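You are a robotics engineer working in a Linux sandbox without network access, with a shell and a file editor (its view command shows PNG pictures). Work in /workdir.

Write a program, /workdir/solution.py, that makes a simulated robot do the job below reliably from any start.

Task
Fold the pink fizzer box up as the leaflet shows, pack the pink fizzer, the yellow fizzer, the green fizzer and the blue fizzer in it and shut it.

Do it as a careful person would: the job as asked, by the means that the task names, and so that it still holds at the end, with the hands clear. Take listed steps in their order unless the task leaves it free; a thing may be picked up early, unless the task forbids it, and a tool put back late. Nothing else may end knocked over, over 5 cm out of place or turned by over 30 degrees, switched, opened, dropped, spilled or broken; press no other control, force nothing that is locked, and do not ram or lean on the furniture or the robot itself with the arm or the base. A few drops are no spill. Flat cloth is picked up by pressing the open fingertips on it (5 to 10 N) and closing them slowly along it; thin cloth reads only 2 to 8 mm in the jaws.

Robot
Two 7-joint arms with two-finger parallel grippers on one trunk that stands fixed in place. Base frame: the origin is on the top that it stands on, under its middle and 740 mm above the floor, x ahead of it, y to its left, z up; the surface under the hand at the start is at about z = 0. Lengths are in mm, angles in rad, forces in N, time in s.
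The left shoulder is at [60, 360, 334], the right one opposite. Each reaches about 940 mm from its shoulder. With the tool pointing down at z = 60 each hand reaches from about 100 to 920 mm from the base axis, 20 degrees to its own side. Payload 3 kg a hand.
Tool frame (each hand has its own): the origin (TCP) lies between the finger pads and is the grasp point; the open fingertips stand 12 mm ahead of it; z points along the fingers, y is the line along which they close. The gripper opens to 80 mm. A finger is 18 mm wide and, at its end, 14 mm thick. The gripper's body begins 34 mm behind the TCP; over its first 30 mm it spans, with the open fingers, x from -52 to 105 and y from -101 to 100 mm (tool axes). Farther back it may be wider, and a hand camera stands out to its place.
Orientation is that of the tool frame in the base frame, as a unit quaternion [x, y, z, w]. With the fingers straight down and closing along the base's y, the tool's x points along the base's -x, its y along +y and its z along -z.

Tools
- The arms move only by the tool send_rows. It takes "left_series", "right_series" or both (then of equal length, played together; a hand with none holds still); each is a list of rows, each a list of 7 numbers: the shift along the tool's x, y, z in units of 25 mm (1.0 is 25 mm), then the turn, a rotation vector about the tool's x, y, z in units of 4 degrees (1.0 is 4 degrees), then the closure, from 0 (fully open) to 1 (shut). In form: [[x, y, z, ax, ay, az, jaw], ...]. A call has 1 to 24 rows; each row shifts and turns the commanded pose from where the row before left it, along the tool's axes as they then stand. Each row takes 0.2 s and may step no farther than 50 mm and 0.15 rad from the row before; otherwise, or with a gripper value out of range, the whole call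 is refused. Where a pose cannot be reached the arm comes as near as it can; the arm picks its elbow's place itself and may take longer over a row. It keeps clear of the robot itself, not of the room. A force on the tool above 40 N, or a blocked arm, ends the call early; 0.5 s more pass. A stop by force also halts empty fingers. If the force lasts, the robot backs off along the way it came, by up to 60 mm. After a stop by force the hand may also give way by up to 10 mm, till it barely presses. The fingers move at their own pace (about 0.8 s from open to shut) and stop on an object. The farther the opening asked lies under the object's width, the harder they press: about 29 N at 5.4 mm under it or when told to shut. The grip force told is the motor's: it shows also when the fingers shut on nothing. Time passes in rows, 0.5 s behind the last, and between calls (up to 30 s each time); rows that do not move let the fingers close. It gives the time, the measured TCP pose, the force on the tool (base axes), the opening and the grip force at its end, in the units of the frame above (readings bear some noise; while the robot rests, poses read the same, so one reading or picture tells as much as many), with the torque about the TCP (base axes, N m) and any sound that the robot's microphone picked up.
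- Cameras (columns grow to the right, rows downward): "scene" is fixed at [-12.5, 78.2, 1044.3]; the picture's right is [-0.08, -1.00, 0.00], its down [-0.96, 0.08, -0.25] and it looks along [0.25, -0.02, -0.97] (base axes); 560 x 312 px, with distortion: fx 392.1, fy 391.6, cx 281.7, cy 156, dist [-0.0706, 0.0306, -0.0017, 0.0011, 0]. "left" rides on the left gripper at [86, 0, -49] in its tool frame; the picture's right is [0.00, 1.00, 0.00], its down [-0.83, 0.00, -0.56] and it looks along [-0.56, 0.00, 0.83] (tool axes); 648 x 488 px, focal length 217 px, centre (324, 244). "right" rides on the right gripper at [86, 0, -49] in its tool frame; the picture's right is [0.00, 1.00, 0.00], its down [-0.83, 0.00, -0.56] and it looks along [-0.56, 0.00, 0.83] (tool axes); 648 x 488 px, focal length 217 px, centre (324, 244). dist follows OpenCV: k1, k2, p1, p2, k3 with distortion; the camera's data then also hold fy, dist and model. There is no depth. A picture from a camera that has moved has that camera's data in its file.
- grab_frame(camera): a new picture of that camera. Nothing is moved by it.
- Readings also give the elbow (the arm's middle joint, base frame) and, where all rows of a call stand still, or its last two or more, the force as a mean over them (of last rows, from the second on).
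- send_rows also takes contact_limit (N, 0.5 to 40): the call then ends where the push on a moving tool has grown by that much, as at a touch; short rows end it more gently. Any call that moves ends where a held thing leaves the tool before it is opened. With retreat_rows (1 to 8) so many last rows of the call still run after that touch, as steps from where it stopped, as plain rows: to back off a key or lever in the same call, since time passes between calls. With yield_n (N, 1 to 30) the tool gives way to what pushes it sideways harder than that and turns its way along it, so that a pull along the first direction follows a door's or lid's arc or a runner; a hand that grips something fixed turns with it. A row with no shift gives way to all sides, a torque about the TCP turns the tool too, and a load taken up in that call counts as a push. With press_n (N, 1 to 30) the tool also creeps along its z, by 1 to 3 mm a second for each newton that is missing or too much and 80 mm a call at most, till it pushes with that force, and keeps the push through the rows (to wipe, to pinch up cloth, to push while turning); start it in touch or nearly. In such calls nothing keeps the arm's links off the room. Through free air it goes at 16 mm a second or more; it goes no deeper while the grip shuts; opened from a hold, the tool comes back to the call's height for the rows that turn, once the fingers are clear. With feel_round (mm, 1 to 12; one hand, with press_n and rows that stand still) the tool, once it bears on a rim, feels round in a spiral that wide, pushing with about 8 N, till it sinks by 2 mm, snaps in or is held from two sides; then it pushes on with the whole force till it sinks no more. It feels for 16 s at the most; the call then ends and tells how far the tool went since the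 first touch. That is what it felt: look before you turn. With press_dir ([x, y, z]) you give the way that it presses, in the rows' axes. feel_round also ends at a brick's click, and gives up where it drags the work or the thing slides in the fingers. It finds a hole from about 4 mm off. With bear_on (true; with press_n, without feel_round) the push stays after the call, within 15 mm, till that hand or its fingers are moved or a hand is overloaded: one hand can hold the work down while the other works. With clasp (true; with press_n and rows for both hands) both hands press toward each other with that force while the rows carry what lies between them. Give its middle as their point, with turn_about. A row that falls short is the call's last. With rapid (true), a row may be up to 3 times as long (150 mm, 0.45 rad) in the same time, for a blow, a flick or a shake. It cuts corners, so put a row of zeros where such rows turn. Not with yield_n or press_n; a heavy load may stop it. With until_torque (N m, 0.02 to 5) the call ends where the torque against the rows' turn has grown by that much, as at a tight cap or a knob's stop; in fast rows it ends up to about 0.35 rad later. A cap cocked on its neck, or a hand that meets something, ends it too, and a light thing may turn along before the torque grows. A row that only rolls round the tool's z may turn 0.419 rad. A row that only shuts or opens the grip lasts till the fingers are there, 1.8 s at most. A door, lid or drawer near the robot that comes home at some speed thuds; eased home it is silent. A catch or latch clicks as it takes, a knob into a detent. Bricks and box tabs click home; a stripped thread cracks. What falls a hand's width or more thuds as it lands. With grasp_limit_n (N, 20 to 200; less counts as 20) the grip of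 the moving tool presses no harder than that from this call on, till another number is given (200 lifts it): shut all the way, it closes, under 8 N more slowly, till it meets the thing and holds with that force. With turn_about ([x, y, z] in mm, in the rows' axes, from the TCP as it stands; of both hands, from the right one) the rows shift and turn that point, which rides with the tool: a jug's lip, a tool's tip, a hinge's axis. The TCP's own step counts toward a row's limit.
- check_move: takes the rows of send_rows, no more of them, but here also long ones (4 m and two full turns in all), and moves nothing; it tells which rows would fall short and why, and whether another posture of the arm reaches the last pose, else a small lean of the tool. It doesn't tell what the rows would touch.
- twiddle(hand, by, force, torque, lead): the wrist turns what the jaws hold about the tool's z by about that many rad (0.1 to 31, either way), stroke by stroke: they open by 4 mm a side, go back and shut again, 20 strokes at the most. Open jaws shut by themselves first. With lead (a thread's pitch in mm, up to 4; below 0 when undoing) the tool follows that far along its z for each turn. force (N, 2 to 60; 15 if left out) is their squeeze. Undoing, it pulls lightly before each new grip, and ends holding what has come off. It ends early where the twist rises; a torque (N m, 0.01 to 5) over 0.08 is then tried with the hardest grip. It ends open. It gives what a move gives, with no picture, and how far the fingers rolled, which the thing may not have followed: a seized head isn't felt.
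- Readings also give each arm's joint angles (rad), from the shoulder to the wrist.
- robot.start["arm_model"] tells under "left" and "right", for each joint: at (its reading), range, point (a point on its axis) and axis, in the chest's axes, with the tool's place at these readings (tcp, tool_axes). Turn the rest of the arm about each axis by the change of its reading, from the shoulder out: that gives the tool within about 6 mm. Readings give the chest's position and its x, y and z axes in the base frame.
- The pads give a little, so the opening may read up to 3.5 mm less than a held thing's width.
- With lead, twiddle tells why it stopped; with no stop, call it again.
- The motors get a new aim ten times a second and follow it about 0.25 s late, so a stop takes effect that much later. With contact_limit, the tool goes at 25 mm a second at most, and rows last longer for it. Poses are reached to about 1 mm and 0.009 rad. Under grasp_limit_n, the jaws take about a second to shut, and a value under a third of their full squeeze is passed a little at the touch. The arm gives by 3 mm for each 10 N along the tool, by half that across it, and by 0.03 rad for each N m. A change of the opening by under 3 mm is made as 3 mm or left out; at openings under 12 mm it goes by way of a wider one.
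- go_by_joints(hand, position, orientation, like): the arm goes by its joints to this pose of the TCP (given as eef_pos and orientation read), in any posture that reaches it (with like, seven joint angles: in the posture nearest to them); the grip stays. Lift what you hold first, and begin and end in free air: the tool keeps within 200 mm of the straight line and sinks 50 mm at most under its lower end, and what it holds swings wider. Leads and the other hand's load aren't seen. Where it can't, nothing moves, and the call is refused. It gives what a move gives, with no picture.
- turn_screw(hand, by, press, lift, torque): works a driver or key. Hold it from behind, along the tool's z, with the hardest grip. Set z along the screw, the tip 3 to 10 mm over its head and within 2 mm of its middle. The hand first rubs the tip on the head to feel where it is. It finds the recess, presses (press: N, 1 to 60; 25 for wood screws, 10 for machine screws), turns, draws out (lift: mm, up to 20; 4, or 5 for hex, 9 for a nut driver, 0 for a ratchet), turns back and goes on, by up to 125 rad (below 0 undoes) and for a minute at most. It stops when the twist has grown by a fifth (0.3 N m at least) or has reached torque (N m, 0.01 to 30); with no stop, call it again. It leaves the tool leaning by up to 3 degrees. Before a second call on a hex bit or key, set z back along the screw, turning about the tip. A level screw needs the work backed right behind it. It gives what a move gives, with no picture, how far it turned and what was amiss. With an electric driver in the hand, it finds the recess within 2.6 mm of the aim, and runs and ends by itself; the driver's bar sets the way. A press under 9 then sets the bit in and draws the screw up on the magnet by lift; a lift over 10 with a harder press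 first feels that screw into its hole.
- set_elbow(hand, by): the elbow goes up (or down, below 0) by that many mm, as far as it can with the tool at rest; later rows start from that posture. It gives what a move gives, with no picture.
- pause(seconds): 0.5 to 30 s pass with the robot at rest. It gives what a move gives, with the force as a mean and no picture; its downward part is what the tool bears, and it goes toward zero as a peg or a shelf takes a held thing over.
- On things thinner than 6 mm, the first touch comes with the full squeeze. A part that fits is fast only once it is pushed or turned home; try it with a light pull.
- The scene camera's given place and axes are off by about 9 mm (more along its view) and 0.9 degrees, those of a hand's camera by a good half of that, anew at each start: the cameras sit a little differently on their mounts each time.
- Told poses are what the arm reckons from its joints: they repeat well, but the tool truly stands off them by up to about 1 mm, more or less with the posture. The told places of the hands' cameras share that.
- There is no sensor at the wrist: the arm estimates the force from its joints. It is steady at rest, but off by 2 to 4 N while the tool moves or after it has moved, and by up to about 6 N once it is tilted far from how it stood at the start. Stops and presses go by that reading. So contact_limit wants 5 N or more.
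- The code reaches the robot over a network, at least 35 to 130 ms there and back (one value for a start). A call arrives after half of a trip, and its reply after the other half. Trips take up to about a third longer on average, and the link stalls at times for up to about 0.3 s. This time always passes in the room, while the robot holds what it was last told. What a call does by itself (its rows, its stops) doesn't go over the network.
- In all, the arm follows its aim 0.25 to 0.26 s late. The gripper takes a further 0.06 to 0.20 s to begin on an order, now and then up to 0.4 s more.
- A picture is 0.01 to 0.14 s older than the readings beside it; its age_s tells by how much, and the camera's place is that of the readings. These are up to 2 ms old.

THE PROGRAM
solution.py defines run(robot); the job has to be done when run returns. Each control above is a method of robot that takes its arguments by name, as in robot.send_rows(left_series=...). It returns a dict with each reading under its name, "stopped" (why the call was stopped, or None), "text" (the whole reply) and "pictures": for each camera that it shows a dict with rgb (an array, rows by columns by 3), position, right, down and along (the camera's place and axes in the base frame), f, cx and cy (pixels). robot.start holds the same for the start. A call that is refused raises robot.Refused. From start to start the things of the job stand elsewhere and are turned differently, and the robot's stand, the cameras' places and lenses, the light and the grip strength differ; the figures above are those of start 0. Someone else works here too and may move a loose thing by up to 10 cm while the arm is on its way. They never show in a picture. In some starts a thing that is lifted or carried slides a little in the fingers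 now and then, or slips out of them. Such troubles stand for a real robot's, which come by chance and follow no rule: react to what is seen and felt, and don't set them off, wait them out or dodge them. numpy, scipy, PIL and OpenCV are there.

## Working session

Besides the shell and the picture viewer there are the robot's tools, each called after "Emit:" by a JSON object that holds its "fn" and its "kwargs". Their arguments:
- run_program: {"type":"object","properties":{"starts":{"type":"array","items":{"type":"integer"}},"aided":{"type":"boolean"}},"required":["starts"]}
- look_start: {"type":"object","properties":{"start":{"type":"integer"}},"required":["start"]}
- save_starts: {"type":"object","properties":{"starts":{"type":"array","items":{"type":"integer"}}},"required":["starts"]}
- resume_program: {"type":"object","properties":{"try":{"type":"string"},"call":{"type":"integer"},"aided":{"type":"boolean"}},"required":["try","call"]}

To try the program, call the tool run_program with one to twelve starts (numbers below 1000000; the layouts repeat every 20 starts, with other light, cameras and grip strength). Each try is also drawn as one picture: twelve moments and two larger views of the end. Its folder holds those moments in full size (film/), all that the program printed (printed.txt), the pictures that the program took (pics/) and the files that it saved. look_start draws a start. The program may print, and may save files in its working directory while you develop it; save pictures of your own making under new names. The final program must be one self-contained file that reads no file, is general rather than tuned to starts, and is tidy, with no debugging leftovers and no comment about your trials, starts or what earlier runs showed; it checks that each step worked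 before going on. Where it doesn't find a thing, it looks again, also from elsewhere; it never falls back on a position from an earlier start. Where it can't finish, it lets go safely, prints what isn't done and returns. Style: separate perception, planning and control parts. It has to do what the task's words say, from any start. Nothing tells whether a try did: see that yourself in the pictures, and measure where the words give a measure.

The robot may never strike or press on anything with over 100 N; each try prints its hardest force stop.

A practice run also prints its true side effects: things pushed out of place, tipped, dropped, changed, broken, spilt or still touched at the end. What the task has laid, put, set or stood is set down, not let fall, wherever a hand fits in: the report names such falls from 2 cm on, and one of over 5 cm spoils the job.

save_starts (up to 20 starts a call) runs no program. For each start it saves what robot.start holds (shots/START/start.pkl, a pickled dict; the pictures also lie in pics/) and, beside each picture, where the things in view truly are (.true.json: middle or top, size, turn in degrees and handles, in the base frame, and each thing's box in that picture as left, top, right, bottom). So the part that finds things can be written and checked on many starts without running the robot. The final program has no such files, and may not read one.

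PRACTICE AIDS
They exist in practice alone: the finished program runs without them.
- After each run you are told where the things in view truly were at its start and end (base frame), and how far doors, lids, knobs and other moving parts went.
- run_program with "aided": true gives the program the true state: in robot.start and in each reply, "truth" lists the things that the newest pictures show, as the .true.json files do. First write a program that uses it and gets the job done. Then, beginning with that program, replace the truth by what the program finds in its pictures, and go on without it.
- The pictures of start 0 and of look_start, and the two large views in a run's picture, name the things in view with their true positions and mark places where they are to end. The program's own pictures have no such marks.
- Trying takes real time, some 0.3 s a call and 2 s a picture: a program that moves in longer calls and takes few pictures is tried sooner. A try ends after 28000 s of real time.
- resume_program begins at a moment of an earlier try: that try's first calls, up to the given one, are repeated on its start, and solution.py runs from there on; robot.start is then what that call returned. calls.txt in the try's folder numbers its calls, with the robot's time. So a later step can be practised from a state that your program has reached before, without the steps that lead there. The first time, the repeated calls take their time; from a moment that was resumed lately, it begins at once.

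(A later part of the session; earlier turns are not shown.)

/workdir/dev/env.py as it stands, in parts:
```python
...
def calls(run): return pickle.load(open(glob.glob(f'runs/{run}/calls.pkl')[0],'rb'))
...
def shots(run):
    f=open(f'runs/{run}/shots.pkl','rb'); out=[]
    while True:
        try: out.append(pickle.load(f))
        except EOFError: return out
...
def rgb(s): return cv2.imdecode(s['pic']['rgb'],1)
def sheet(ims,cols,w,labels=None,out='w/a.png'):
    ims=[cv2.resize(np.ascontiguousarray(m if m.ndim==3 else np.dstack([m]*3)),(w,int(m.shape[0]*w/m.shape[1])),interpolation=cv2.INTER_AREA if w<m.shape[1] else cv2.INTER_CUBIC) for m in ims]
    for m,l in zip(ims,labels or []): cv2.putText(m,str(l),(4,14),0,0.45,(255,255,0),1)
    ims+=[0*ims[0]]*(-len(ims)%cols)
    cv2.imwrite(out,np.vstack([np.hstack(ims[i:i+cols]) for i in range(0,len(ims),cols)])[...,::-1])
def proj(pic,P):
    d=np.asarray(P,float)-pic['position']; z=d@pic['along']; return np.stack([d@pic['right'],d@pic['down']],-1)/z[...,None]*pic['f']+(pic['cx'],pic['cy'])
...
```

```bash
cd /workdir; sed -n 331,620p src/50_steps.py
```

```text
    def roles(self, box):
        return [Role(BLANK[self.name].frame,
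                     [self.under(0).moved(x=self.run_up), self.under(self.end / 2), self.under(self.end)]),
                Role(BLANK[self.side].frame, [self.pinch])]

    def play(self, box, worker, holder):
        take_wall(holder, self.pinch)
        ready = self.under(0).moved(x=self.run_up)
        together({holder: [self.pinch.moved(z=self.LIFT)], worker: [ready.moved(z=12)]}, step=12)
        log('  lifted', *[TRUTH.get('pink fizzer box ' + n, {}).get('centre') for n in ('inner wall', 'lid flap')])  # DEV
        worker.go(ready, self.under(0), step=5)
        arc = [self.under(angle) for angle in np.linspace(np.degrees(34 / self.strip), self.end, 14)]
        together({holder: [self.pinch], worker: arc[:1]}, step=4)
        worker.go(*arc)
        if not self.front:
            worker.drive.wait(SETTING_TIME)
        st('  raised', worker, holder)  # DEV
        worker.go(*[pose.moved(x=10) for pose in arc[::-1]])
        leave_wall(holder)


class RollFront:
    """Stands the front wall up, rolls the inner wall over the ears and clicks its tabs home.

    The other hand keeps one side upright, or else the ears would stand too high.
    """

    title = "rolling the front wall over"
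    stations = [(342, -205, 174)]

    def __init__(self, word):
        self.side, self.sign = f"{word} side", 1 if word == "right" else -1

    def outcome(self, box):
        return box.folded({name: 90 for name in CREASES if "side" in name or "front" in name}
                          | {"wall top": 86, "inner wall": 94})

    def due(self, box, tries):
        folds = box.folds
        return folds["front wall"] < 80 or folds["wall top"] + folds["inner wall"] < 160

    @staticmethod
    def pushing(wall, curl):
        """A finger's back on the inner wall, which curls further once the front wall is upright."""
        wall, slope = min(wall, 90), wall + curl
        x, z, _ = 43 * heading(wall) + 49.5 * heading(slope) - 13 * heading(max(slope, 75))
        return back_at(x, max(14, z + CARD / 2), 20, np.interp(wall, (45, 85), (0, 44)))

    @staticmethod
    def tucking(dip):
        """The outer pad on the front wall, the inner one on the inner wall."""
        radius, roll = np.interp(dip, (0, 30), (30, 37)), np.interp(dip, (0, 45), (15, 0))
        x = -7 - radius * cosd(dip) - CARD / 2 * sind(dip)
        width = (2 - x) / cosd(roll)
        return tool_at((x, 0, max(16, 44.5 - radius * sind(dip))), 90, 0, roll, width,
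                       (0, -width / 2, TIP))

    PINCH, RIDGE = pinch_at(0).moved(x=-3.5), tool_at((-6, 0, HEIGHT), 90, width=0)
    ROCKING = [tool_at((-3.5 + 0.26 * roll, 0, 16 + 0.3 * roll), 90, 0, roll, 0) for roll in (3, 6, 9, 12, 12)]

    def roles(self, box):
        start = self.pushing(min(box.folds["front wall"], 80), box.curl)
        return [Role(BLANK["front wall"].frame @ Pose((0, -52 * self.sign, 0)),
                     [start.moved(x=16), self.tucking(15), self.tucking(45), self.PINCH],
                     manners(leans=(0, 12)) + manners([90 + 90 * self.sign], [-12])),
                Role(BLANK[self.side].frame, [pinch_at(45 * self.sign, 8 * self.sign)])]

    def play(self, box, worker, holder):
        wall, curl = min(box.folds["front wall"], 80), box.curl
        take_wall(holder, self.roles(box)[1].keys[0])
        if curl < 95:
            start = self.pushing(wall, curl)
            worker.go(start.moved(x=16, z=10), start.moved(x=12), step=12)
            worker.go(*[self.pushing(angle, 1.2 * curl) for angle in np.linspace(wall, 180 - 1.2 * curl, 36)])
        else:
            worker.go(self.tucking(0).moved(x=8 + 43 * cosd(wall), z=2), self.tucking(0), step=5)
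        st('  tipped', worker, holder)  # DEV
        worker.drive.heard = ""
        for dip in range(15, 91, 15):
            with suppress(Halted):
                worker.go(self.tucking(dip - 7), self.tucking(dip), step=3, despite=["left the tool"])
        for _ in range(3):
            self.latch(worker)
            if "click" in worker.drive.heard:
                break
        leave_wall(holder)
        worker.grip(30)
        if "click" not in worker.drive.heard:
            worker.go(self.tucking(30).moved(x=25), step=5)
            raise Trouble("the tabs did not click home")
        worker.go(self.RIDGE.moved(z=14).opened(30))
        worker.grip(0)
        worker.press(self.RIDGE, 20)
        st('  pressed', worker)  # DEV

    def latch(self, hand):
        """Rocking outward eases the tabs along the floor to their slots; then the pads rub them down."""
        for _ in range(3):
            with suppress(Halted):
                hand.go(self.PINCH, self.PINCH, despite=["left the tool"])
                st('  tucked', hand)  # DEV
                if hand.pose.width < 10:
                    break
                hand.go(*self.ROCKING, despite=["left the tool"])
                st('  rocked', hand)  # DEV
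        hand.grip(6.5)
        for _ in range(5):
            if "click" not in hand.drive.heard and hand.force[2] < 26:
                hand.go(hand.aim.moved(z=-3), step=1)
        st('  rubbed', hand)  # DEV
        hand.go(hand.pose.opened(6.5))


class Pack:
    """Takes a fizzer by its rim and sets it down in the box.

    The hand leans where it doesn't reach the fizzer otherwise; the box's floor levels it again.
    """

    SLOTS = np.array([(30, 28), (-30, 28), (30, -22), (-30, -22)])
    stations = [(320, -90, 192)]
    CARRY = 80.0

    def __init__(self, eyes, colour, grasp, slot):
        self.eyes, self.colour, self.grasp, self.slot = eyes, colour, grasp, slot
        self.title = f"packing the {colour} fizzer"

    @classmethod
    def misplaced(cls, eyes):
        """The fizzers that lie in the box, but in the way of the lid or of those still to come."""
        places = {colour: eyes.box.frame.inverse().apply(centre)[:2]
                  for colour, centre in eyes.fizzers.items() if eyes.box.holds(centre)}
        return [colour for colour, place in places.items() if abs(place[0]) > 49 or not -39 < place[1] < 46
                or len(places) < len(COLOURS) and (abs(place - cls.SLOTS.mean(0)) < (17, 15)).any()]

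    @classmethod
    def choices(cls, eyes, planner, colour):
        """In the box the fingers stand diagonally, between the other fizzers."""
        box, others = eyes.box, [centre for name, centre in eyes.fizzers.items() if name != colour]
        walls = [point * (1, 1, part) for point in box.edge_points(6) if point[2] < 50 for part in (0.3, 0.6, 1)]
        around = np.vstack([eyes.tray_rim, walls, box.edge_points(6)]
                           + [ring(centre + 6 * UP, FIZZER_RADIUS) for centre in others])
        slots = np.vstack([cls.SLOTS + outward * np.sign(cls.SLOTS) for outward in (0, 4, 8, 12)])
        x, y = slots[np.minimum(cKDTree(box.frame.inverse().apply(others)[:, :2]).query(slots)[0], 47).argmax()]
        return [cls(eyes, colour, grasp, tool_at((x, y, CARD + 5), slant * np.sign(x) - 90, width=0))
                for grasp in plan_grasps(planner, eyes.fizzers[colour], around)
                for slant in (-38, 38)[:1 + (y < 0)]]

    def outcome(self, box):
        return box

    def keys(self, box):
        """The way leads in over the front wall, clear of the raised lid."""
        place, lifted = box.frame @ self.slot, self.grasp.raised_to(self.CARRY).opened(0)
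        x, y, _ = box.frame.inverse().apply(lifted.p)
        ahead = lifted.moved(*box.frame.R[:, 1] * -max(y, 0) * (abs(x) > 80))
        return [self.grasp, lifted, ahead, place.raised_to(self.CARRY), place]

    def roles(self, box):
        return [Role(box.frame.inverse(), [key.raised_to(60) for key in self.keys(box)], manners([0]))]

    def play(self, box, hand):
        _, lifted, ahead, over, place = self.keys(box)
        origin = self.pick(hand)
        try:
            hand.go(lifted, ahead, over, step=20)
            hand.go(place.moved(z=24), step=12)
            st('  over', hand)  # DEV
            hand.touch(place.moved(z=-9))
            st('  set', hand)  # DEV
            if hand.pose.p[2] > place.p[2] + 11 or not self.in_fingers(hand):
                raise Trouble(f"the {self.colour} fizzer did not get to the box's floor")
        except Trouble:
            if self.in_fingers(hand):
                with suppress(Halted):
                    hand.go(hand.aim.raised_to(self.CARRY), lifted, origin.moved(z=24), step=20)
                hand.touch(hand.aim.moved(z=TIP - hand.aim.p[2]))
                self.release(hand)
            raise
        self.release(hand)

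    @staticmethod
    def in_fingers(hand):
        return abs(hand.pose.width - 2 * FIZZER_RADIUS) < 10

    def pick(self, hand):
        """Looks again from close by, and grips the fizzer. Returns where."""
        self.eyes.unsure.add(self.colour)
        self.eyes.sight([self.eyes.view(hand.name, hand.drive.picture(hand.name))], self.colour)
        shift = (self.eyes.fizzers[self.colour] - self.grasp.p)[:2]
        if self.colour in self.eyes.unsure or np.linalg.norm(shift) > 12:
            raise Trouble(f"the {self.colour} fizzer is no longer where it was")
        self.eyes.unsure.add(self.colour)
        grasp = self.grasp.moved(*shift)
        hand.go(grasp.moved(z=28), step=20)
        hand.go(grasp, contact_limit=10)
        st('  down', hand)  # DEV
        hand.grip(0)
        st('  gripped', hand)  # DEV
        if not self.in_fingers(hand):
            hand.grip(grasp.width)
            raise Trouble(f"the {self.colour} fizzer is not in the fingers")
        return hand.aim

    def release(self, hand):
        self.eyes.fizzers[self.colour] = hand.pose.p
        hand.go(hand.pose.opened(0))
        hand.grip(51)
        hand.go(hand.aim.raised_to(self.CARRY), step=10)


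class Shut:
    """One hand brings the lid over from behind; the other holds the box, then tucks the flap in.

    It is the flap, springing against the inner wall, that keeps the lid shut.
    """

    title = "shutting the lid"
    stations = [(310, -90, 195)]

    def __init__(self, word):
        self.sign = 1 if word == "right" else -1

    def outcome(self, box):
        return box.folded({"back wall": 87, "lid": 93, "lid flap": 86, "left lid wing": 93, "right lid wing": 93})

    def due(self, box, tries):
        return box.folds["back wall"] + box.folds["lid"] < 174

    @staticmethod
    def pushing(slope):
        """A finger's back on the outside of the lid."""
        wall, radius = min(slope - 8, 90), np.interp(slope, (50, 95, 140), (130, 104, 96))
        return back_at(43 * cosd(wall) + radius * cosd(slope) + CARD / 2 * sind(slope),
                       43 * sind(wall) + radius * sind(slope) + CARD / 2 * (1 - cosd(slope)), 30)

    @staticmethod
    def cupping(gape, squeeze=0.0):
        """One pad behind the back wall, the other finger on the lid."""
        return pad_at(CARD / 2 - squeeze, 36, gape + 6.5)

    def guiding(self, x, z):
        return finger_at(x, 52 * self.sign, z, 32)

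    def roles(self, box):
        slope = min(box.folds["back wall"] + box.folds["lid"], 140)
        return [Role(BLANK["back wall"].frame @ Pose((0, -52 * self.sign, 0)),
                     [self.pushing(slope - 8).moved(x=25), self.pushing(110), self.cupping(24),
                      self.cupping(0)]),
                Role(BLANK["front wall"].frame, [self.guiding(-16, 56), self.guiding(30, 105)],
                     manners([0]), hand_gap=-60)]

    def play(self, box, closer, guide):
        slope = min(box.folds["back wall"] + box.folds["lid"], 140)
        guide.press(self.guiding(-16, 56), 16)
        st('  held', guide)  # DEV
        closer.go(*[self.pushing(angle) for angle in np.arange(slope - 8, 141, 4)], step=20)
        closer.drive.picture(closer.name)  # DEV
        st('  over', closer, guide)  # DEV
        guide.go(self.guiding(-16, 62), self.guiding(38, 64), self.guiding(38, 108), step=14)
        closer.go(self.pushing(146), self.cupping(30, -3), self.cupping(22), step=6)
        st('  cupped', closer, guide)  # DEV
        together({guide: [self.guiding(6, 100), self.guiding(-2, 78), self.guiding(-14, 69)],
                  closer: [self.cupping(22), self.cupping(22), self.cupping(21, 3)]}, step=6)
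        st('  flap', closer, guide)  # DEV
        together({guide: [self.guiding(-15, 62)], closer: [self.cupping(17, 4)]}, step=2)
        st('  flap', closer, guide)  # DEV
        together({guide: [self.guiding(-14, 58)], closer: [self.cupping(11, 4)]}, step=1.5)
        st('  flap', closer, guide)  # DEV
        together({guide: [self.guiding(10, 60)], closer: [self.cupping(10)]}, step=4)
        st('  in', closer, guide)  # DEV
        guide.go(self.guiding(10, 34), self.guiding(1.5, 34), step=8)
        for gape in (5, 0, -4):
            closer.go(self.cupping(gape, 3), step=1.5)
            st('  gape%d' % gape, closer, guide)  # DEV
        closer.drive.wait(SETTING_TIME)
        together({guide: [self.guiding(20, 40)], closer: [self.cupping(4, -8).moved(z=15)]}, step=3)
        st('  free', closer, guide)  # DEV
```

```bash
cd /workdir; cat dev/env.py; grep -nE "packing|TROUBLE|sight|fizzers|GIVE|HALT" runs/108_start75/log.txt | cut -c1-200 | tail -50
```

```text
import glob,sys,os,pickle
os.environ['OPENBLAS_NUM_THREADS']='1'
os.chdir('/workdir'); sys.path.insert(0,'dev')
exec(compile(''.join(open(f).read() for f in sorted(glob.glob('src/[1-6]*.py')))+open('dev/shim.py').read().replace("open('log.txt','w')","sys.stdout").replace("'shots.pkl'","os.devnull").replace("'looks.pkl'","os.devnull"),'solution.py','exec'))
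from lay import layout
def start(s): return pickle.load(open(f'shots/{s}/start.pkl','rb'))
def world(s):
    T=layout(s); P=Planner(start(s)); P.set_obstacles(true_obstacles(T)); t=T['pink fizzer box']
    return P,Box(*t['centre'][:2],t['yaw'])
class W:
    def __init__(s,st,f={}): s.st,s.f=st if isinstance(st,list) else [st],f
    def ok(s,P,b):
        b=b.folded(s.f); return any(P.cast(b.frame,t.roles(b),SP[0]) for t in s.st)
def fmap(P,b,steps,fds,xs=range(480,239,-30),ys=range(90,-241,-30)):
    from multiprocessing import Pool
    global _cell
    FL=Floor(P.obstacles.data,b)
    def _cell(a):
        c=replace(b,x=a[0],y=a[2],yaw=a[1]+90)
        return '.' if FL.room[FL.cells(c.place)]<15 else '%x'%sum(2**i for i,s in enumerate(steps) if s.ok(P,c))
    with Pool(2) as p:
        for x in xs: print(x,*[''.join(p.map(_cell,[(x,fd,y) for y in ys])) for fd in fds])
def desc(c):
    return '--' if not c else '%s%s,%s/%d'%(c[0].hand[0],mn(c[0].manner),mn(c[1].manner),arm_gaps(c[0].spheres[2:],c[1].spheres[2:]).min())
def explain(P,b,roles): return [[len(P.courses(h,[b.frame@r.frame@k for k in r.keys],r.manners)) for h in HANDS] for r in roles]
SP=[2]
def why(P,hand,keys,manner):
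    arm=P.arms[hand]; out=[]
    for k in [entry_over(hand,keys[0])]+keys:
        q=arm.postures(held(k,manner),90); n0=len(q)
        q=q[(abs(q[:,0]-.8)<1.7)&(abs(q[:,2])<1.3)&(abs(q[:,4])<1.75)]
        if not len(q): out.append('%d/0'%n0); continue
        m=arm.margin(q); r=P.clearance(arm.spheres(q)); i=np.argmax(np.minimum(m*100,r)); 
        j=np.argmin(np.minimum(q[i]-arm.limits[:,0],arm.limits[:,1]-q[i]))
        out.append('%d/%d m%.2f(j%d) r%.0f'%(n0,len(q),m[i],j+1,min(r[i],99)))
    return out
class FakeDrive:
    reading={'time_s':0}
    def picture(s,c): return {}
def eyes_of(s):
    TRUTH.clear(); TRUTH.update(layout(s)); e=TrueEyes({}); e.look(FakeDrive()); return e
READY={n:90. for n in CREASES}|{'back wall':40,'lid':10,'lid flap':60}
def calls(run): return pickle.load(open(glob.glob(f'runs/{run}/calls.pkl')[0],'rb'))
def find(run,n):
    L=[l.split() for l in open(f'runs/{run}/calls.txt')]; return sum('grab' not in ' '.join(l) for l in L if l[0].isdigit() and 0<int(l[0])<=n)-1
def show(run,n,a=-2,b=2):
    C=calls(run); P,_=world(int(run.split('start')[1])%20); i0=find(run,n)
    for i in range(i0+a,min(len(C),i0+b)):
        k,kw,q,p=C[i]; S={h:P.arms[h].spheres(q[h]) for h in HANDS}
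        D=np.linalg.norm(S['left'][:,None]-S['right'],axis=2)-Arm.RADII[:,None]-Arm.RADII; a=np.unravel_index(D.argmin(),D.shape)
        T=cKDTree(TRUNK); tr={h:(T.query(S[h])[0]-Arm.RADII)[3:] for h in HANDS}
        print(i-i0,k,''.join(x[0] for x in kw if 'series' in x) or kw.get('hand'),'gap %.0f'%D.min(),int(a[0]),int(a[1]),*['%s %s q%s tr%.0f(%d)'%(h[0],p[h][0].round().astype(int),np.array2string(q[h],precision=2),tr[h].min(),tr[h].argmin()+3) for h in HANDS])
def shots(run):
    f=open(f'runs/{run}/shots.pkl','rb'); out=[]
    while True:
        try: out.append(pickle.load(f))
        except EOFError: return out
def boxof(T):
    TRUTH.clear(); TRUTH.update(T); return true_box()
def rgb(s): return cv2.imdecode(s['pic']['rgb'],1)
def sheet(ims,cols,w,labels=None,out='w/a.png'):
    ims=[cv2.resize(np.ascontiguousarray(m if m.ndim==3 else np.dstack([m]*3)),(w,int(m.shape[0]*w/m.shape[1])),interpolation=cv2.INTER_AREA if w<m.shape[1] else cv2.INTER_CUBIC) for m in ims]
    for m,l in zip(ims,labels or []): cv2.putText(m,str(l),(4,14),0,0.45,(255,255,0),1)
    ims+=[0*ims[0]]*(-len(ims)%cols)
    cv2.imwrite(out,np.vstack([np.hstack(ims[i:i+cols]) for i in range(0,len(ims),cols)])[...,::-1])
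def proj(pic,P):
    d=np.asarray(P,float)-pic['position']; z=d@pic['along']; return np.stack([d@pic['right'],d@pic['down']],-1)/z[...,None]*pic['f']+(pic['cx'],pic['cy'])
def crop(s,im=None,size=500,m=12):
    p=proj(s['pic'],boxof(s['truth']).edge_points(20)).clip(0,(648,488)); c=(p.min(0)+p.max(0))/2; h=np.ptp(p,axis=0).max()/2+m
    k=size/2/h; M=np.array([[k,0,size/2-k*c[0]],[0,k,size/2-k*c[1]]])
    return cv2.warpAffine(rgb(s) if im is None else im,M,(size,size),flags=cv2.INTER_CUBIC),M
def exact(T):
    "the true box, its place refined from the panels' rounded middles"
    b=boxof(T); 
    if max(map(abs,b.folds.values()))>1: return b
    mid={'lid':(0,186),'lid flap':(0,272.7),'front wall':(0,-95.5),'back wall':(0,95.5),'left side':(-103.2,0),'right side':(103.2,0),'wall top':(0,-120.5)}
    P=[((0,0),T['pink fizzer box']['centre'][:2])]+[(m,T['pink fizzer box '+n]['centre'][:2]) for n,m in mid.items() if 'pink fizzer box '+n in T]
    f=lambda v:np.concatenate([on_table(*v).apply((*m,0))[:2]-c for m,c in P])
    return b.placed(least_squares(f,b.place,loss='cauchy').x)
def view(s,M=None): return View(s['hand'],{**s['pic'],'rgb':rgb(s)},M[s['hand']] if M else Pose())
def states(run): return pickle.load(open(f'runs/{run}/states.pkl','rb'))
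def eyes_at(run,n):
    S=states(run)[n]; e=Eyes(); e.mounts={h:Pose(*m) for h,m in S['mounts'].items()}; e.box=Box(*S['box']); e.tray_rim,e.fixed,e.fizzers=S['tray_rim'],S['fixed'],dict(S['fizzers'])
    e.unsure=set(); P=Planner(start(int(run.split('start')[1])%20)); P.set_obstacles(e.obstacles); return e,P
def plan(obst,boxes,extra=(),k=.4):
    im=np.full((int(900*k),int(1500*k),3),255,np.uint8); px=lambda p:(int((800-p[1])*k),int((800-p[0])*k))
    for p in obst: cv2.circle(im,px(p),1,(0,0,0) if p[2]<70 else (170,170,170),-1)
    for p in extra: cv2.circle(im,px(p),1,(255,0,0),-1)
    for i,b in enumerate(boxes):
        c=[(220,0,0),(0,160,0),(0,0,255),(200,150,0),(200,0,200),(0,180,180)][i%6]
        for p in b.edge_points(4): im[min(px(p)[1],len(im)-1),px(p)[0]]=c
    return im
def drift(run):
    "aim minus measured after each call, with the call's number"
    C=calls(run); L=[int(l.split()[0]) for l in open(f'runs/{run}/calls.txt') if l.split()[0].isdigit() and 'grab' not in l and int(l.split()[0])>0]
    halts={int(x) for x in re.findall(r'HALT n=(\d+)',open(f'runs/{run}/log.txt').read())}; aim=None; out=[]
    for n,(k,kw,q,p,*_) in zip(L,C):
        if aim is None or n in halts: aim={h:Pose(*p[h]) for h in HANDS}
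        elif 'position' in kw: aim[kw['hand']]=Pose(kw['position'],Rotation.from_quat(kw['orientation']).as_matrix())
        else:
            for h in HANDS:
                for r in kw.get(h+'_series',[]): aim[h]=aim[h]@Pose(np.array(r[:3])*25,turn(np.array(r[3:6]),4))
        out.append((n,k,kw.get('hand'),{h:aim[h].p-p[h][0] for h in HANDS},{h:p[h][0] for h in HANDS},{h:np.degrees(np.linalg.norm(spin_between(aim[h],Pose(*p[h])))) for h in HANDS}))
    return out
34:   HALT n=94 right hand: row 8 (row 8: the arm would meet the robot's body; short by 10.0 mm and 0.0 rad)
35:   TROUBLE right hand out of reach, approached as far as the arm can: r
39:   HALT n=103 right hand: row 8 (row 8: the arm would meet the robot's body; short by 7.0 mm and 0.0 rad)
40:   TROUBLE right hand out of reach, approached as far as the arm can: r
93:   HALT n=236 left hand: row 1 (row 1: the arm would meet the other arm; short by 11.0 mm and 0.07 rad)
94:   TROUBLE left hand out of reach, approached as far as the arm can: ro
168:   HALT n=455 stopped in row 2 (left hand): the held thing left the tool; the commanded pose is now the measured o
199:   HALT n=521 left hand: row 8 (row 8: the arm would meet the robot's body; short by 3.0 mm and 0.017 rad)
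200:   TROUBLE left hand out of reach, approached as far as the arm can: ro
243:   fizzers p[ -58 -733] y[   1 -685] g[-106 -675] b[ -48 -626]
244:== packing the pink fizzer  la ra
248:   HALT n=664 left hand: row 13 (row 13: joint 4 at its end (1 is at the shoulder); short by 21.0 mm and 0.017 rad
249:   HALT n=666 stopped in row 14 (left hand): the force on the tool changed by as much as was asked; the commanded  [ 1 -1  1] [2 2 1]
250:   TROUBLE left hand out of reach, approached as far as the arm can: ro
252:   sight pink [384.  22.  20.] 0.77
253:   fizzers p[ -59 -731] y[   1 -685] g[-106 -675] b[ -48 -626]
254:== packing the pink fizzer  la ra
259:   HALT n=690 stopped in row 7 (left hand): the force on the tool changed by as much as was asked; the commanded p [-1 -1 -2] [1 2 2]
261:   HALT n=693 stopped in row 9 (left hand): the force on the tool changed by as much as was asked; the commanded p [0 0 0] [1 2 2]
262:   TROUBLE the pink fizzer did not get to the box's floor
264:   sight pink [384.  22.  20.] 0.78
265:   fizzers p[ -53 -734] y[   1 -687] g[-106 -677] b[ -48 -628]
266:== packing the pink fizzer  la ra
270:   HALT n=714 left hand: row 12 (row 12: joint 4 at its end (1 is at the shoulder); short by 11.0 mm and 0.017 rad
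271:   HALT n=716 stopped in row 13 (left hand): the force on the tool changed by as much as was asked; the commanded  [ 1 -1 -1] [1 1 2]
272:   TROUBLE left hand out of reach, approached as far as the arm can: ro
274:   sight pink [386.  22.  20.] 0.76
275:   fizzers p[ -54 -736] y[   2 -683] g[-105 -673] b[ -45 -625]
276:== packing the pink fizzer  la ra
278:   sight pink [204. 664.  20.] 0.87
279:   TROUBLE the pink fizzer is no longer where it was
281:   sight pink [384.  22.  20.] 0.79
282:   fizzers p[ -55 -738] y[   1 -683] g[-106 -672] b[ -47 -624]
283:== packing the pink fizzer  la ra
285:   sight pink [204. 664.  20.] 0.86
286:   TROUBLE the pink fizzer is no longer where it was
288:   sight pink [384.  22.  20.] 0.76
289:   fizzers p[ -54 -736] y[   1 -683] g[-106 -672] b[ -47 -624]
290:== packing the pink fizzer  la ra
292:   sight pink [204. 664.  20.] 0.89
293:   TROUBLE the pink fizzer is no longer where it was
295:   sight pink [384.  22.  20.] 0.78
296:   fizzers p[ -55 -736] y[   1 -682] g[-106 -672] b[ -47 -624]
297:== packing the pink fizzer  la ra
299:   sight pink [204. 666.  20.] 0.87
300:   TROUBLE the pink fizzer is no longer where it was
302:   sight pink [384.  22.  20.] 0.78
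303:   fizzers p[ -53 -736] y[   2 -683] g[-105 -673] b[ -44 -625]
304:GIVE UP packing the pink fizzer did not work
```

```bash
cd /workdir; cat dev/shim.py dev/f0.py dev/tail.py; grep -nE "packing|TROUBLE|sight|fizzers|GIVE|HALT" runs/108_start69/log.txt | cut -c1-200 | tail -40
```

```text
# ---------------------------------------------------------------- development only
import pickle, time, traceback
np.set_printoptions(precision=1,suppress=True,linewidth=200)
LOG=open('log.txt','w')
def log(*a): print(*a,file=LOG,flush=True)
SH={'left side':'Ls','right side':'Rs','left front ear':'LFe','right front ear':'RFe','left back ear':'LBe','right back ear':'RBe','front wall':'fw','wall top':'wt','inner wall':'iw','back wall':'bw','lid':'lid','left lid wing':'Lw','right lid wing':'Rw','lid flap':'fl'}
CALLS=[]; NC=[0]; TRUTH={}; LOOKS=[]; SHOWN={}
def note(r):
    for t in r.get('truth',[]): TRUTH[t['name']]=t
def true_box():
    t=TRUTH['pink fizzer box']
    return Box(*t['centre'][:2],t['yaw'],{n:TRUTH.get('pink fizzer box '+n,{}).get('now',90. if 'ear' in n and TRUTH.get('pink fizzer box front wall',{}).get('now',0)>80 else 0.) for n in CREASES})
def true_obstacles(T):
    P=[np.array([(730,y,z) for y in range(-700,700,25) for z in range(0,600,25)],float)]
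    for n,t in T.items():
        if n.startswith('pink fizzer box') or 'size' not in t: continue
        a,b,h=t['size']; F=on_table(*t['centre'][:2],t['yaw']); h=t['foot_top_z'][1]
        X,Y=[v.ravel() for v in np.meshgrid(np.linspace(-a/2,a/2,int(a/15)+2),np.linspace(-b/2,b/2,41 if h>200 else int(b/15)+2))]
        P.append(F.apply(np.c_[X,Y,h*(1-abs(Y)/(b/2)) if h>200 else h+0*X]))
    c=(576,-122) if T.get('fizzer tray',{'centre':[0,0]})['centre'][1]>480 else (605,-370)
    P+=[np.array(ring((*c,z),r)) for r,z in((105,10),(80,35),(45,50))]
    return np.vstack(P)
def st(tag,*hands,pt=(0,0,12),full=False):
    b=true_box() if 'pink fizzer box' in TRUTH else Box(0,0,0); t=TRUTH.get('pink fizzer box',dict(centre=(0,0,0),yaw=0,tilt=0)); now={SH[n]:round(v) for n,v in b.folds.items()}; now['box']='%d,%d,%d/%d/%d'%(*t['centre'],t['yaw'],t['tilt'])
    o=['%s=%s'%(k,v) for k,v in now.items() if (SHOWN.get(k)!=v if k=='box' else abs(SHOWN.get(k,0)-v)>1)]; SHOWN.update({k:now[k] for k in now if '%s=%s'%(k,now[k]) in o})
    log(tag,*['%s%s w%.0f F%s'%(h.name[0],h.pose.apply(pt if h is hands[0] else (0,0,12)),h.pose.width,h.force.round().astype(int)) for h in hands],*o)
_call=Drive._call
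def call(s,control,**kw):
    NC[0]+=1
    try: _call(s,control,**kw)
    except Halted as e: log('   HALT n=%d'%NC[0],str(e).replace(' out of reach, approached as far as the arm can','')[:100],*[s.force(h).round().astype(int) for h in HANDS if 'force' in str(e)]); raise
    finally:
        note(s.reading); CALLS.append((('rows' if 'left_series' in kw or 'right_series' in kw else 'other'),kw,s.postures(),{h:(s.pose(h).p,s.pose(h).R) for h in HANDS},{h:s.force(h) for h in HANDS},NC[0]))
        for l in s.reading.get('text','').split('\n'):
            if not l.startswith(('left_','right_','chest','time_s','left joints','right joints','stops so','stopped in','left hand','right hand')): log('   !',l.replace(' out of reach, approached as far as the arm can','')[:130])
Drive._call=call
def picture(s,c):
    NC[0]+=1; r=s.robot.grab_frame(camera=c); note(r); p=r['pictures'][c]
    pickle.dump(dict(hand=c,tag=TAG[0],pic={k:(cv2.imencode('.png',v)[1] if k=='rgb' else v) for k,v in p.items()},truth=dict(TRUTH),seen=[t['name'] for t in r.get('truth',[])],
        reading={k:v for k,v in s.reading.items() if k not in('pictures','truth','text','arm_model')}),SHOTS); SHOTS.flush()
    return p
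TAG=['']; SHOTS=open('shots.pkl','wb')
Drive.picture=picture
class TrueEyes:
    def __init__(s,start): note(start)
    def look(s,drive):
        TAG[0]='look'
        pics={c:{k:v for k,v in drive.picture(c).items() if k!='rgb'} for c in HANDS}
        LOOKS.append(dict(pics=pics,truth=dict(TRUTH),reading={k:v for k,v in drive.reading.items() if k not in('pictures','truth','text')})); pickle.dump(LOOKS,open('looks.pkl','wb'))
        s.obstacles=true_obstacles(TRUTH); st('look t=%.0f n=%d'%(drive.reading['time_s'],NC[0]),full=True)
        s.fizzers={c:np.array(TRUTH[c+' fizzer']['centre']) for c in COLOURS}; t=TRUTH['fizzer tray']
        s.tray_rim=on_table(*t['centre'][:2],t['yaw']).apply([p for a in range(-78,79,6) for b in(-78,78) for p in((a,b,11),(b,a,11))])
        return true_box()
    def spot(s,drive,hand,c):
        TAG[0]='spot '+c; drive.picture(hand); return np.array(TRUTH[c+' fizzer']['centre'])
def fz():
    F=true_box().frame.inverse(); log('   fizzers',*['%s%s/%d'%(c[0],F.apply(TRUTH[c+' fizzer']['centre']).round().astype(int),TRUTH[c+' fizzer']['tilt']) for c in COLOURS])
if 'Eyes' not in globals(): Eyes=TrueEyes
def jq(job):
    q=job.drive.postures(); A=job.planner.arms; S={h:A[h].spheres(q[h]) for h in HANDS}
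    log('   gap %.0f'%arm_gaps(*S.values()),*['%s m%.2f room %.0f'%(h[0],A[h].margin(q[h]),job.planner.clearance(S[h])) for h in HANDS])
def mn(m):
    y=m.R[:,1]; return 'abcd'[round(np.degrees(np.arctan2(-y[0],y[1]))/90)%4]+('' if m.R[2,2]>.99 else '+-'[int(m.R[2,0]>0)])
def seen(b,sure):
    o='seen n=%d %.2f (%d,%d,%d)'%(NC[0],sure,b.x,b.y,b.yaw%360)
    new={SH[n]:round(v) for n,v in b.folds.items() if abs(v-LAST.get(SH[n],0))>2.5}; LAST.update(new); o+=''.join(' %s=%d'%i for i in new.items())
    if TRUTH:
        T=true_box(); o+=' | err %s'%wrap(b.place-T.place)+''.join(' %s%+d'%(SH[n],b.folds[n]-T.folds[n]) for n in CREASES if abs(b.folds[n]-T.folds[n])>(5 if n!='wall top' else 13))
    log(o)
LAST={}; STATE=None; STATES={}
_look,_survey=Job.look,Job.survey
def save(j):
    e=j.eyes; STATES[NC[0]]=dict(n=NC[0],mounts={h:(m.p,m.R) for h,m in e.mounts.items()},box=(*e.box.place,e.box.folds),tray_rim=e.tray_rim,fixed=e.fixed.astype(np.float32),fizzers=dict(e.fizzers),set_down=set(j.set_down),left=len(j.stages),truth=dict(TRUTH))
    pickle.dump(STATES,open('states.pkl','wb'))
def look(j,x,f):
    TAG[0]='look'; _look(j,x,f); TAG[0]='hover'; save(j)
    if f: log('   fizzers',*['%s%s'%(c[0],j.eyes.box.frame.inverse().apply(j.eyes.fizzers[c])[:2].round().astype(int)) for c in COLOURS])
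def survey(j):
    if STATE: return j.look(j.eyes.box,False)
    TAG[0]='survey'; _survey(j); TAG[0]='hover'; seen(j.eyes.box,1); save(j)
Job.look,Job.survey=look,survey
def restore(j,S):
    e=j.eyes; e.mounts={h:Pose(*m) for h,m in S['mounts'].items()}; e.box=Box(*S['box']); e.tray_rim,e.fixed,e.fizzers,j.set_down=S['tray_rim'],S['fixed'],dict(S['fizzers']),S['set_down']
    e.unsure=set(); j.planner.set_obstacles(e.obstacles)
def resume(j,stages):
    j.stages=stages
    if STATE:
        restore(j,STATE); NC[0]=STATE['n']
        if 'truth' in j.drive.reading: TRUTH.update(STATE['truth'])
        for k in list(stages)[:-STATE['left']]: del stages[k]
    note(j.drive.reading)
_run=run
def run(robot):
    try: _run(robot)
    except Exception: log(''.join(traceback.format_exc().splitlines(True)[-5:]))
    pickle.dump(CALLS,open('calls.pkl','wb'))
7:   HALT n=28 left hand: row 4 (row 4: the arm would meet the other arm; short by 5.0 mm and 0.0 rad)
8:   HALT n=29 left hand: row 1 (row 1: the arm would meet the other arm; short by 29.0 mm and 0.0 rad)
9:   HALT n=31 left hand: row 1 (row 1: the arm would meet the other arm; short by 27.0 mm and 0.0 rad)
10:   HALT n=32 left hand: row 1 (row 1: the arm would meet the other arm; short by 28.0 mm and 0.0 rad)
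11:   HALT n=34 left hand: row 1 (row 1: the arm would meet the other arm; short by 28.0 mm and 0.0 rad)
12:   HALT n=35 left hand: row 1 (row 1: the arm would meet the other arm; short by 28.0 mm and 0.0 rad)
161:   fizzers p[   6 -415] y[ -69 -399] g[ -10 -495] b[ -83 -475]
168:== packing the pink fizzer  ra la
173:   HALT n=509 stopped in row 15 (right hand): the force on the tool changed by as much as was asked; the commanded [-2 -1  0] [1 0 2]
176:   fizzers p[30 29] y[ -67 -345] g[  -8 -442] b[ -82 -422]
177:== packing the yellow fizzer  ra la
182:   HALT n=527 stopped in row 15 (right hand): the force on the tool changed by as much as was asked; the commanded [0 0 0] [0 1 2]
185:   fizzers p[29 29] y[-34  29] g[  -9 -442] b[ -82 -422]
186:== packing the green fizzer  ra la
188:   sight green [258. 358.  20.] 0.82
189:   TROUBLE the green fizzer is no longer where it was
191:   fizzers p[30 27] y[-33  29] g[  -7 -442] b[ -81 -422]
192:== packing the green fizzer  ra la
194:   sight green [258. 358.  20.] 0.79
195:   TROUBLE the green fizzer is no longer where it was
197:   fizzers p[29 28] y[-34  29] g[  -9 -442] b[ -82 -422]
198:== packing the green fizzer  ra la
200:   sight green [258. 358.  20.] 0.84
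201:   TROUBLE the green fizzer is no longer where it was
203:   fizzers p[30 30] y[-33  29] g[  -8 -441] b[ -81 -422]
204:== packing the green fizzer  ra la
206:   sight green [260. 358.  20.] 0.84
207:   TROUBLE the green fizzer is no longer where it was
209:   fizzers p[29 28] y[-34  29] g[  -8 -442] b[ -82 -422]
210:== packing the green fizzer  ra la
212:   sight green [260. 360.  20.] 0.83
213:   TROUBLE the green fizzer is no longer where it was
215:   fizzers p[29 29] y[-34  29] g[  -9 -442] b[ -82 -422]
216:== packing the green fizzer  ra la
221:   HALT n=596 stopped in row 14 (right hand): the force on the tool changed by as much as was asked; the commanded [-2  0 -1] [ 1 -1  1]
224:   fizzers p[29 27] y[-33  29] g[ 28 -21] b[ -85 -415]
225:== packing the blue fizzer  ra la
230:   HALT n=615 stopped in row 16 (right hand): the force on the tool changed by as much as was asked; the commanded [ 0 -2 -1] [ 1 -1  1]
233:   fizzers p[29 27] y[-34  27] g[ 28 -22] b[-33 -22]
```

```bash
cd /workdir; cat > dev/t.py <<'E'
from env import *
ims=[]
for run,c in (('108_start69','green'),('108_start75','pink')):
    S=[s for s in shots(run) if s['tag']=='hover' and np.linalg.norm(np.array(s['reading'][s['hand']+'_eef_pos'][:2])-s['truth'][c+' fizzer']['centre'][:2])<25]
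    print(len(S),[s['truth'][c+' fizzer']['centre'] for s in S])
    for s in (S[0],S[-2],S[-1]):
        im=rgb(s); p=proj(s['pic'],s['truth'][c+' fizzer']['centre']).astype(int); ims.append(im[max(0,p[1]-110):max(0,p[1]-110)+220,p[0]-140:p[0]+140])
sheet(ims,3,420)
E
python3 dev/t.py; cat dev/fz.py
```

```text
6 [[259.0, 357.0, 13.0], [259.0, 357.0, 13.0], [259.0, 357.0, 13.0], [259.0, 357.0, 13.0], [259.0, 357.0, 13.0], [259.0, 357.0, 13.0]]
7 [[206.0, 662.0, 13.0], [208.0, 661.0, 13.0], [203.0, 662.0, 13.0], [202.0, 665.0, 13.0], [202.0, 665.0, 13.0], [202.0, 665.0, 13.0], [202.0, 665.0, 13.0]]
from env import *
from multiprocessing import Pool
def one(d):
    run=d[5:]; out=[]
    try: S=shots(run); ST=states(run)
    except Exception: return out
    if not ST: return out
    e,_=eyes_at(run,min(ST)); grid = Ground(2).grid[80:380, 150:750] + (CARD + FIZZER_HEIGHT) * UP
    room = np.logical_and.accumulate(cKDTree(e.fixed[:, :2]).query(grid[..., :2], distance_upper_bound=15)[0] > 15)
    groups=[('survey',[s for s in S if s['tag']=='survey'])]; L=[s for s in S if s['tag']=='look']
    groups+=[('look',L[i:i+2]) for i in range(0,len(L),2) if boxof(L[i+1]['truth']).folds['back wall']>24 and boxof(L[i+1]['truth']).folds['lid']<30]
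    for tag,g in groups:
        if not g: continue
        V=[view(s,e.mounts) for s in g]; T=g[-1]['truth']; o=tag[0]+':'
        for c in COLOURS:
            t=np.array(T[c+' fizzer']['centre']); near=np.linalg.norm(grid[...,:2]-t[:2],axis=2)<20
            p,a=find_fizzer(V,c,grid,room&near); _,b=find_fizzer(V,c,grid,room&~near)
            o+=' %s%02d/%02d(%d)'%(c[0].upper() if boxof(T).holds(t) else c[0],100*a,100*b,np.linalg.norm((p-t)[:2]))
        out.append(run[-2:]+o)
    return out
with Pool(2) as p:
    for o in p.imap(one,sorted(glob.glob('runs/104_*')+glob.glob('runs/107_*'))): print(*o,sep=' | ')
```

View /workdir/w/a.png

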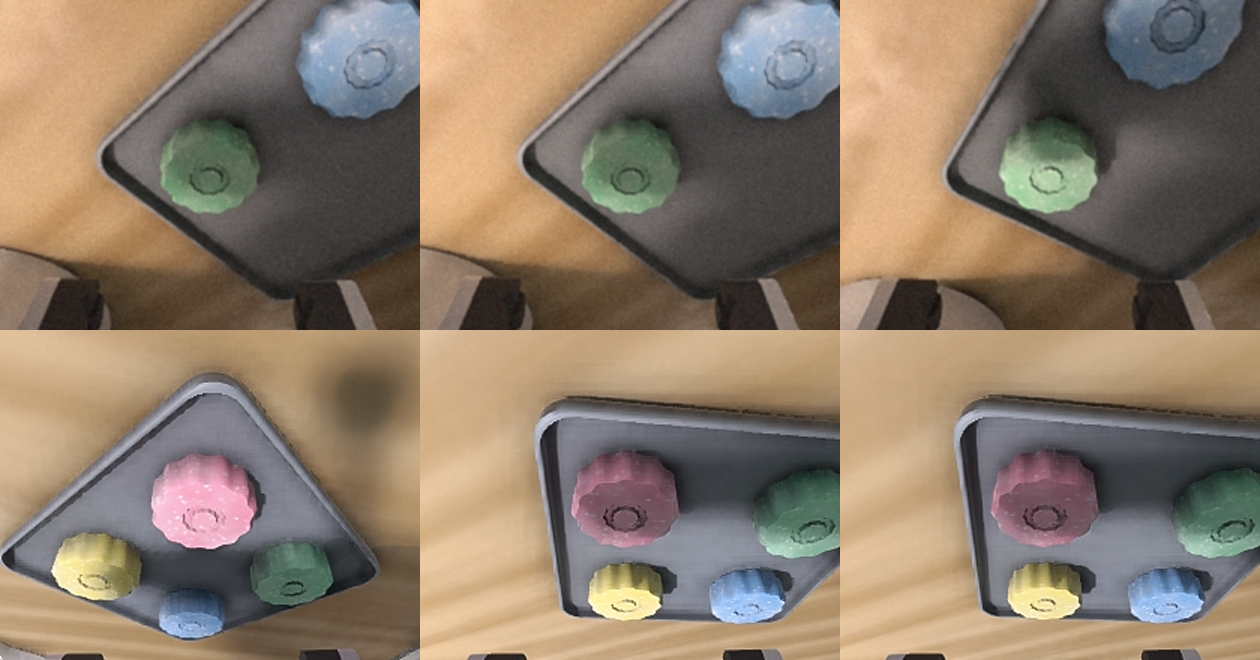

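```bash
cd /workdir; sed -n 244,272p runs/108_start75/log.txt | cut -c1-150; grep -h "  set " runs/108_*/log.txt runs/107_*/log.txt| awk '{print $0}' | sed 's/.*\[ *[-0-9.]* *[-0-9.]* *\([-0-9.]*\) *\] w.*/\1/' | sort -n | tr '\n' ' '; cat > dev/t.py <<'E'
from env import *
for c in calls('108_start75'):
    if c[-1] in (661,662,686,687,688,690,711,712): print(c[-1],c[3]['left'][0],c[3]['left'][1][:,2]*100,c[2]['left'])
E
python3 dev/t.py
```

```text
== packing the pink fizzer  la ra
   gap 405 l m0.28 room 75 r m0.39 room inf
  down l[209.7 658.5  10.9] w58 F[0 1 1] bw=42 lid=5 LBe=86
  gripped l[209.7 658.6  11. ] w43 F[1 1 1]
   HALT n=664 left hand: row 13 (row 13: joint 4 at its end (1 is at the shoulder); short by 21.0 mm and 0.017 rad
   HALT n=666 stopped in row 14 (left hand): the force on the tool changed by as much as was asked; the commanded  [ 1 -1  1] [2 2 1]
   TROUBLE left hand out of reach, approached as far as the arm can: ro
seen n=675 0.98 (340,-61,195) | err [ 0.9 -2.1  0.1]
   sight pink [384.  22.  20.] 0.77
   fizzers p[ -59 -731] y[   1 -685] g[-106 -675] b[ -48 -626]
== packing the pink fizzer  la ra
   gap 380 l m0.34 room 74 r m0.39 room inf
  down l[204.4 661.7  10.2] w58 F[-1 -1  1]
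  gripped l[204.4 661.7  10.2] w43 F[-1 -1  0]
  over l[319.1 -95.5  31.8] w42 F[ 1 -1  1]
   HALT n=690 stopped in row 7 (left hand): the force on the tool changed by as much as was asked; the commanded p [-1 -1 -2] [1 2 2]
  set l[318.4 -96.6  23.6] w42 F[-1 -1 -2] box=340,-59,1/-165/0
   HALT n=693 stopped in row 9 (left hand): the force on the tool changed by as much as was asked; the commanded p [0 0 0] [1 2 2]
   TROUBLE the pink fizzer did not get to the box's floor
seen n=702 0.98 (340,-61,195) | err [ 0.8 -2.   0. ]
   sight pink [384.  22.  20.] 0.78
   fizzers p[ -53 -734] y[   1 -687] g[-106 -677] b[ -48 -628]
== packing the pink fizzer  la ra
   gap 380 l m0.20 room 74 r m0.39 room inf
  down l[200.7 663.3  12.7] w57 F[-1  0  6]
  gripped l[201.1 664.2  12.9] w43 F[1 1 5]
   HALT n=714 left hand: row 12 (row 12: joint 4 at its end (1 is at the shoulder); short by 11.0 mm and 0.017 rad
   HALT n=716 stopped in row 13 (left hand): the force on the tool changed by as much as was asked; the commanded  [ 1 -1 -1] [1 1 2]
   TROUBLE left hand out of reach, approached as far as the arm can: ro
6.2 6.2 6.3 6.3 6.4 6.4 6.5 6.5 6.6 6.6 6.6 6.6 6.6 6.6 6.7 6.7 6.7 6.7 6.7 6.8 6.8 6.8 6.9 7.2 8.5 8.5 9. 9.3 9.3 9.4 9.6 9.6 9.7 9.7 9.8 9.8 10. 10. 10. 10.1 10.4 12.2 13.1 17.4 23.6 661 [208.1 662.1  50.7] [  7.2 -26.7 -96.1] [ 0.7 -0.5 -2.1  2.7 -0.6  0.5 -2.1]
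662 [208.8 661.7  22.4] [  7.2 -26.7 -96.1] [ 0.9 -0.5 -2.3  2.7 -0.7  0.4 -2.1]
686 [210.4 661.7  20.6] [-50.    0.1 -86.6] [-0.5  0.4 -0.5  2.7 -0.5  0.5 -0.5]
687 [268.1 271.9  79.9] [-24.9  13.8 -95.9] [ 2.4  1.  -1.5  3.   1.2  1.1 -1.4]
688 [318.6 -95.9  79.2] [   0.1   -0.2 -100. ] [ 2.2  0.9 -1.1  2.2  1.1  0.9 -1.6]
690 [318.4 -96.6  35.6] [   0.1   -0.2 -100. ] [ 2.1  0.9 -0.9  2.2  1.1  0.7 -1.7]
711 [203.3 662.3  51. ] [-26.5   6.8 -96.2] [-0.5  0.2 -0.6  2.8 -0.6  0.3 -0.7]
712 [203.9 662.4  24.2] [-26.4   7.4 -96.2] [-0.5  0.3 -0.6  2.8 -0.6  0.2 -0.7]
```

```bash
cd /workdir; grep -nE "packing|TROUBLE|sight|fizzers|GIVE|HALT|gripped|down|set |over" runs/108_start70/log.txt | cut -c1-170 | tail -42
```

```text
129:   HALT n=374 left hand: row 1 (row 1: the arm would meet the other arm; short by 8.0 mm and 0.017 rad)
130:   TROUBLE left hand out of reach, approached as far as the arm can: ro
176:   fizzers p[  12 -401] y[ -11 -331] g[ -59 -428] b[ -83 -357]
183:== packing the pink fizzer  ra la
185:  down r[304.2 262.1  10.6] w58 F[ 1 -2  8]
186:  gripped r[303.6 262.6  10.3] w43 F[-1 -1  9]
187:   HALT n=543 stopped in row 4 (right hand): the held thing left the tool; the commanded pose is now the measured 
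188:   TROUBLE stopped in row 4 (right hand): the held thing left the tool;
190:   fizzers p[  12 -346] y[ -20 -274] g[ -66 -371] b[ -92 -300]
191:== packing the pink fizzer  ra la
193:  down r[301.4 261.9  11.1] w58 F[-3 -2  4]
194:  gripped r[301.6 262.2  11.1] w43 F[-2 -2  4]
195:  over r[ 308.  -112.6   31.4] w43 F[ 0 -1  1]
196:   HALT n=559 stopped in row 14 (right hand): the force on the tool changed by as much as was asked; the commanded [ 0  0 -1] [ 0 -1  2]
197:  set r[ 308.4 -113.    10. ] w43 F[ 0 -1  2] box=337,-81,1/-176/0
199:   fizzers p[30 25] y[ -22 -274] g[ -66 -372] b[ -91 -300]
200:== packing the yellow fizzer  ra la
202:   HALT n=573 stopped in row 1 (right hand): the force on the tool changed by as much as was asked; the commanded  [-1  1 -1] [-1 -2  3]
203:   TROUBLE stopped in row 1 (right hand): the force on the tool changed
205:   fizzers p[30 26] y[ -22 -274] g[ -66 -371] b[ -91 -300]
206:== packing the yellow fizzer  ra la
208:  down r[340.2 192.1  10.5] w58 F[ 0 -2  8] box=337,-81,2/-176/0
209:  gripped r[340.  193.   10.7] w43 F[-2 -1  9]
210:  over r[ 368.3 -109.7   32.1] w43 F[ 0 -2  2]
211:   HALT n=590 stopped in row 15 (right hand): the force on the tool changed by as much as was asked; the commanded [ 0  0 -1] [ 1 -2  1]
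212:  set r[ 369.  -109.3    9.6] w43 F[ 1 -2  1] box=337,-81,1/-176/0
214:   fizzers p[30 25] y[-30  29] g[ -74 -371] b[-100 -300]
215:== packing the green fizzer  ra la
217:  down r[386.4 289.7  10.5] w58 F[ 1 -1  1] box=337,-81,2/-176/0
218:  gripped r[385.8 290.   10.4] w43 F[ 1 -1  0]
219:  over r[305.5 -63.1  31.9] w43 F[-1 -2  2]
220:   HALT n=608 stopped in row 14 (right hand): the force on the tool changed by as much as was asked; the commanded [ 1 -1 -1] [-1 -1  3]
221:  set r[305.8 -62.9   9.3] w43 F[-1 -1  3] box=337,-81,1/-176/0
223:   fizzers p[30 25] y[-30  29] g[ 29 -23] b[-100 -299]
224:== packing the blue fizzer  la ra
226:  down l[417.6 222.3   7.5] w58 F[ 0  0 -1] box=337,-81,2/-176/0
227:  gripped l[417.6 222.2   7.7] w43 F[ 0  0 -1]
228:  over l[364.5 -58.3  31.4] w43 F[ 0  0 -1]
229:   HALT n=626 stopped in row 16 (left hand): the force on the tool changed by as much as was asked; the commanded  [0 0 0] [ 1 -1  0]
230:  set l[364.8 -58.9   6.3] w43 F[0 0 0] box=337,-81,1/-176/0
232:   fizzers p[30 26] y[-30  27] g[ 29 -23] b[-31 -21]
237:  over r[-25.8  -0.2  81.4] w80 F[5 0 4] l[ -9.8 -99.2  50. ] w80 F[ 1  2 15] bw=91 lid=48 LBe=90
```

```bash
cd /workdir; ls runs/108_start70 | head -20; cat runs/108_start70/printed.txt | cut -c1-250; grep -l "left the tool" runs/*/printed.txt | head -30; grep -h "packing.*left the tool" runs/*/printed.txt | wc -l
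```

```text
calls.pkl
calls.txt
film
film.png
log.txt
pics
printed.txt
shots.pkl
solution.py
states.pkl
While folding the right lid wing up: left hand out of reach, approached as far as the arm can: row 1 (row 1: the arm would meet the other arm; short by 8.0 mm and 0.017 rad)
While packing the pink fizzer: stopped in row 4 (right hand): the held thing left the tool; the commanded pose is now the measured one
While packing the yellow fizzer: stopped in row 1 (right hand): the force on the tool changed by as much as was asked; the commanded pose now lies on the row's line, as far along as the tool got
The box is folded, packed and shut.
runs/063_start13/printed.txt
runs/105_start28/printed.txt
runs/108_start70/printed.txt
1
```

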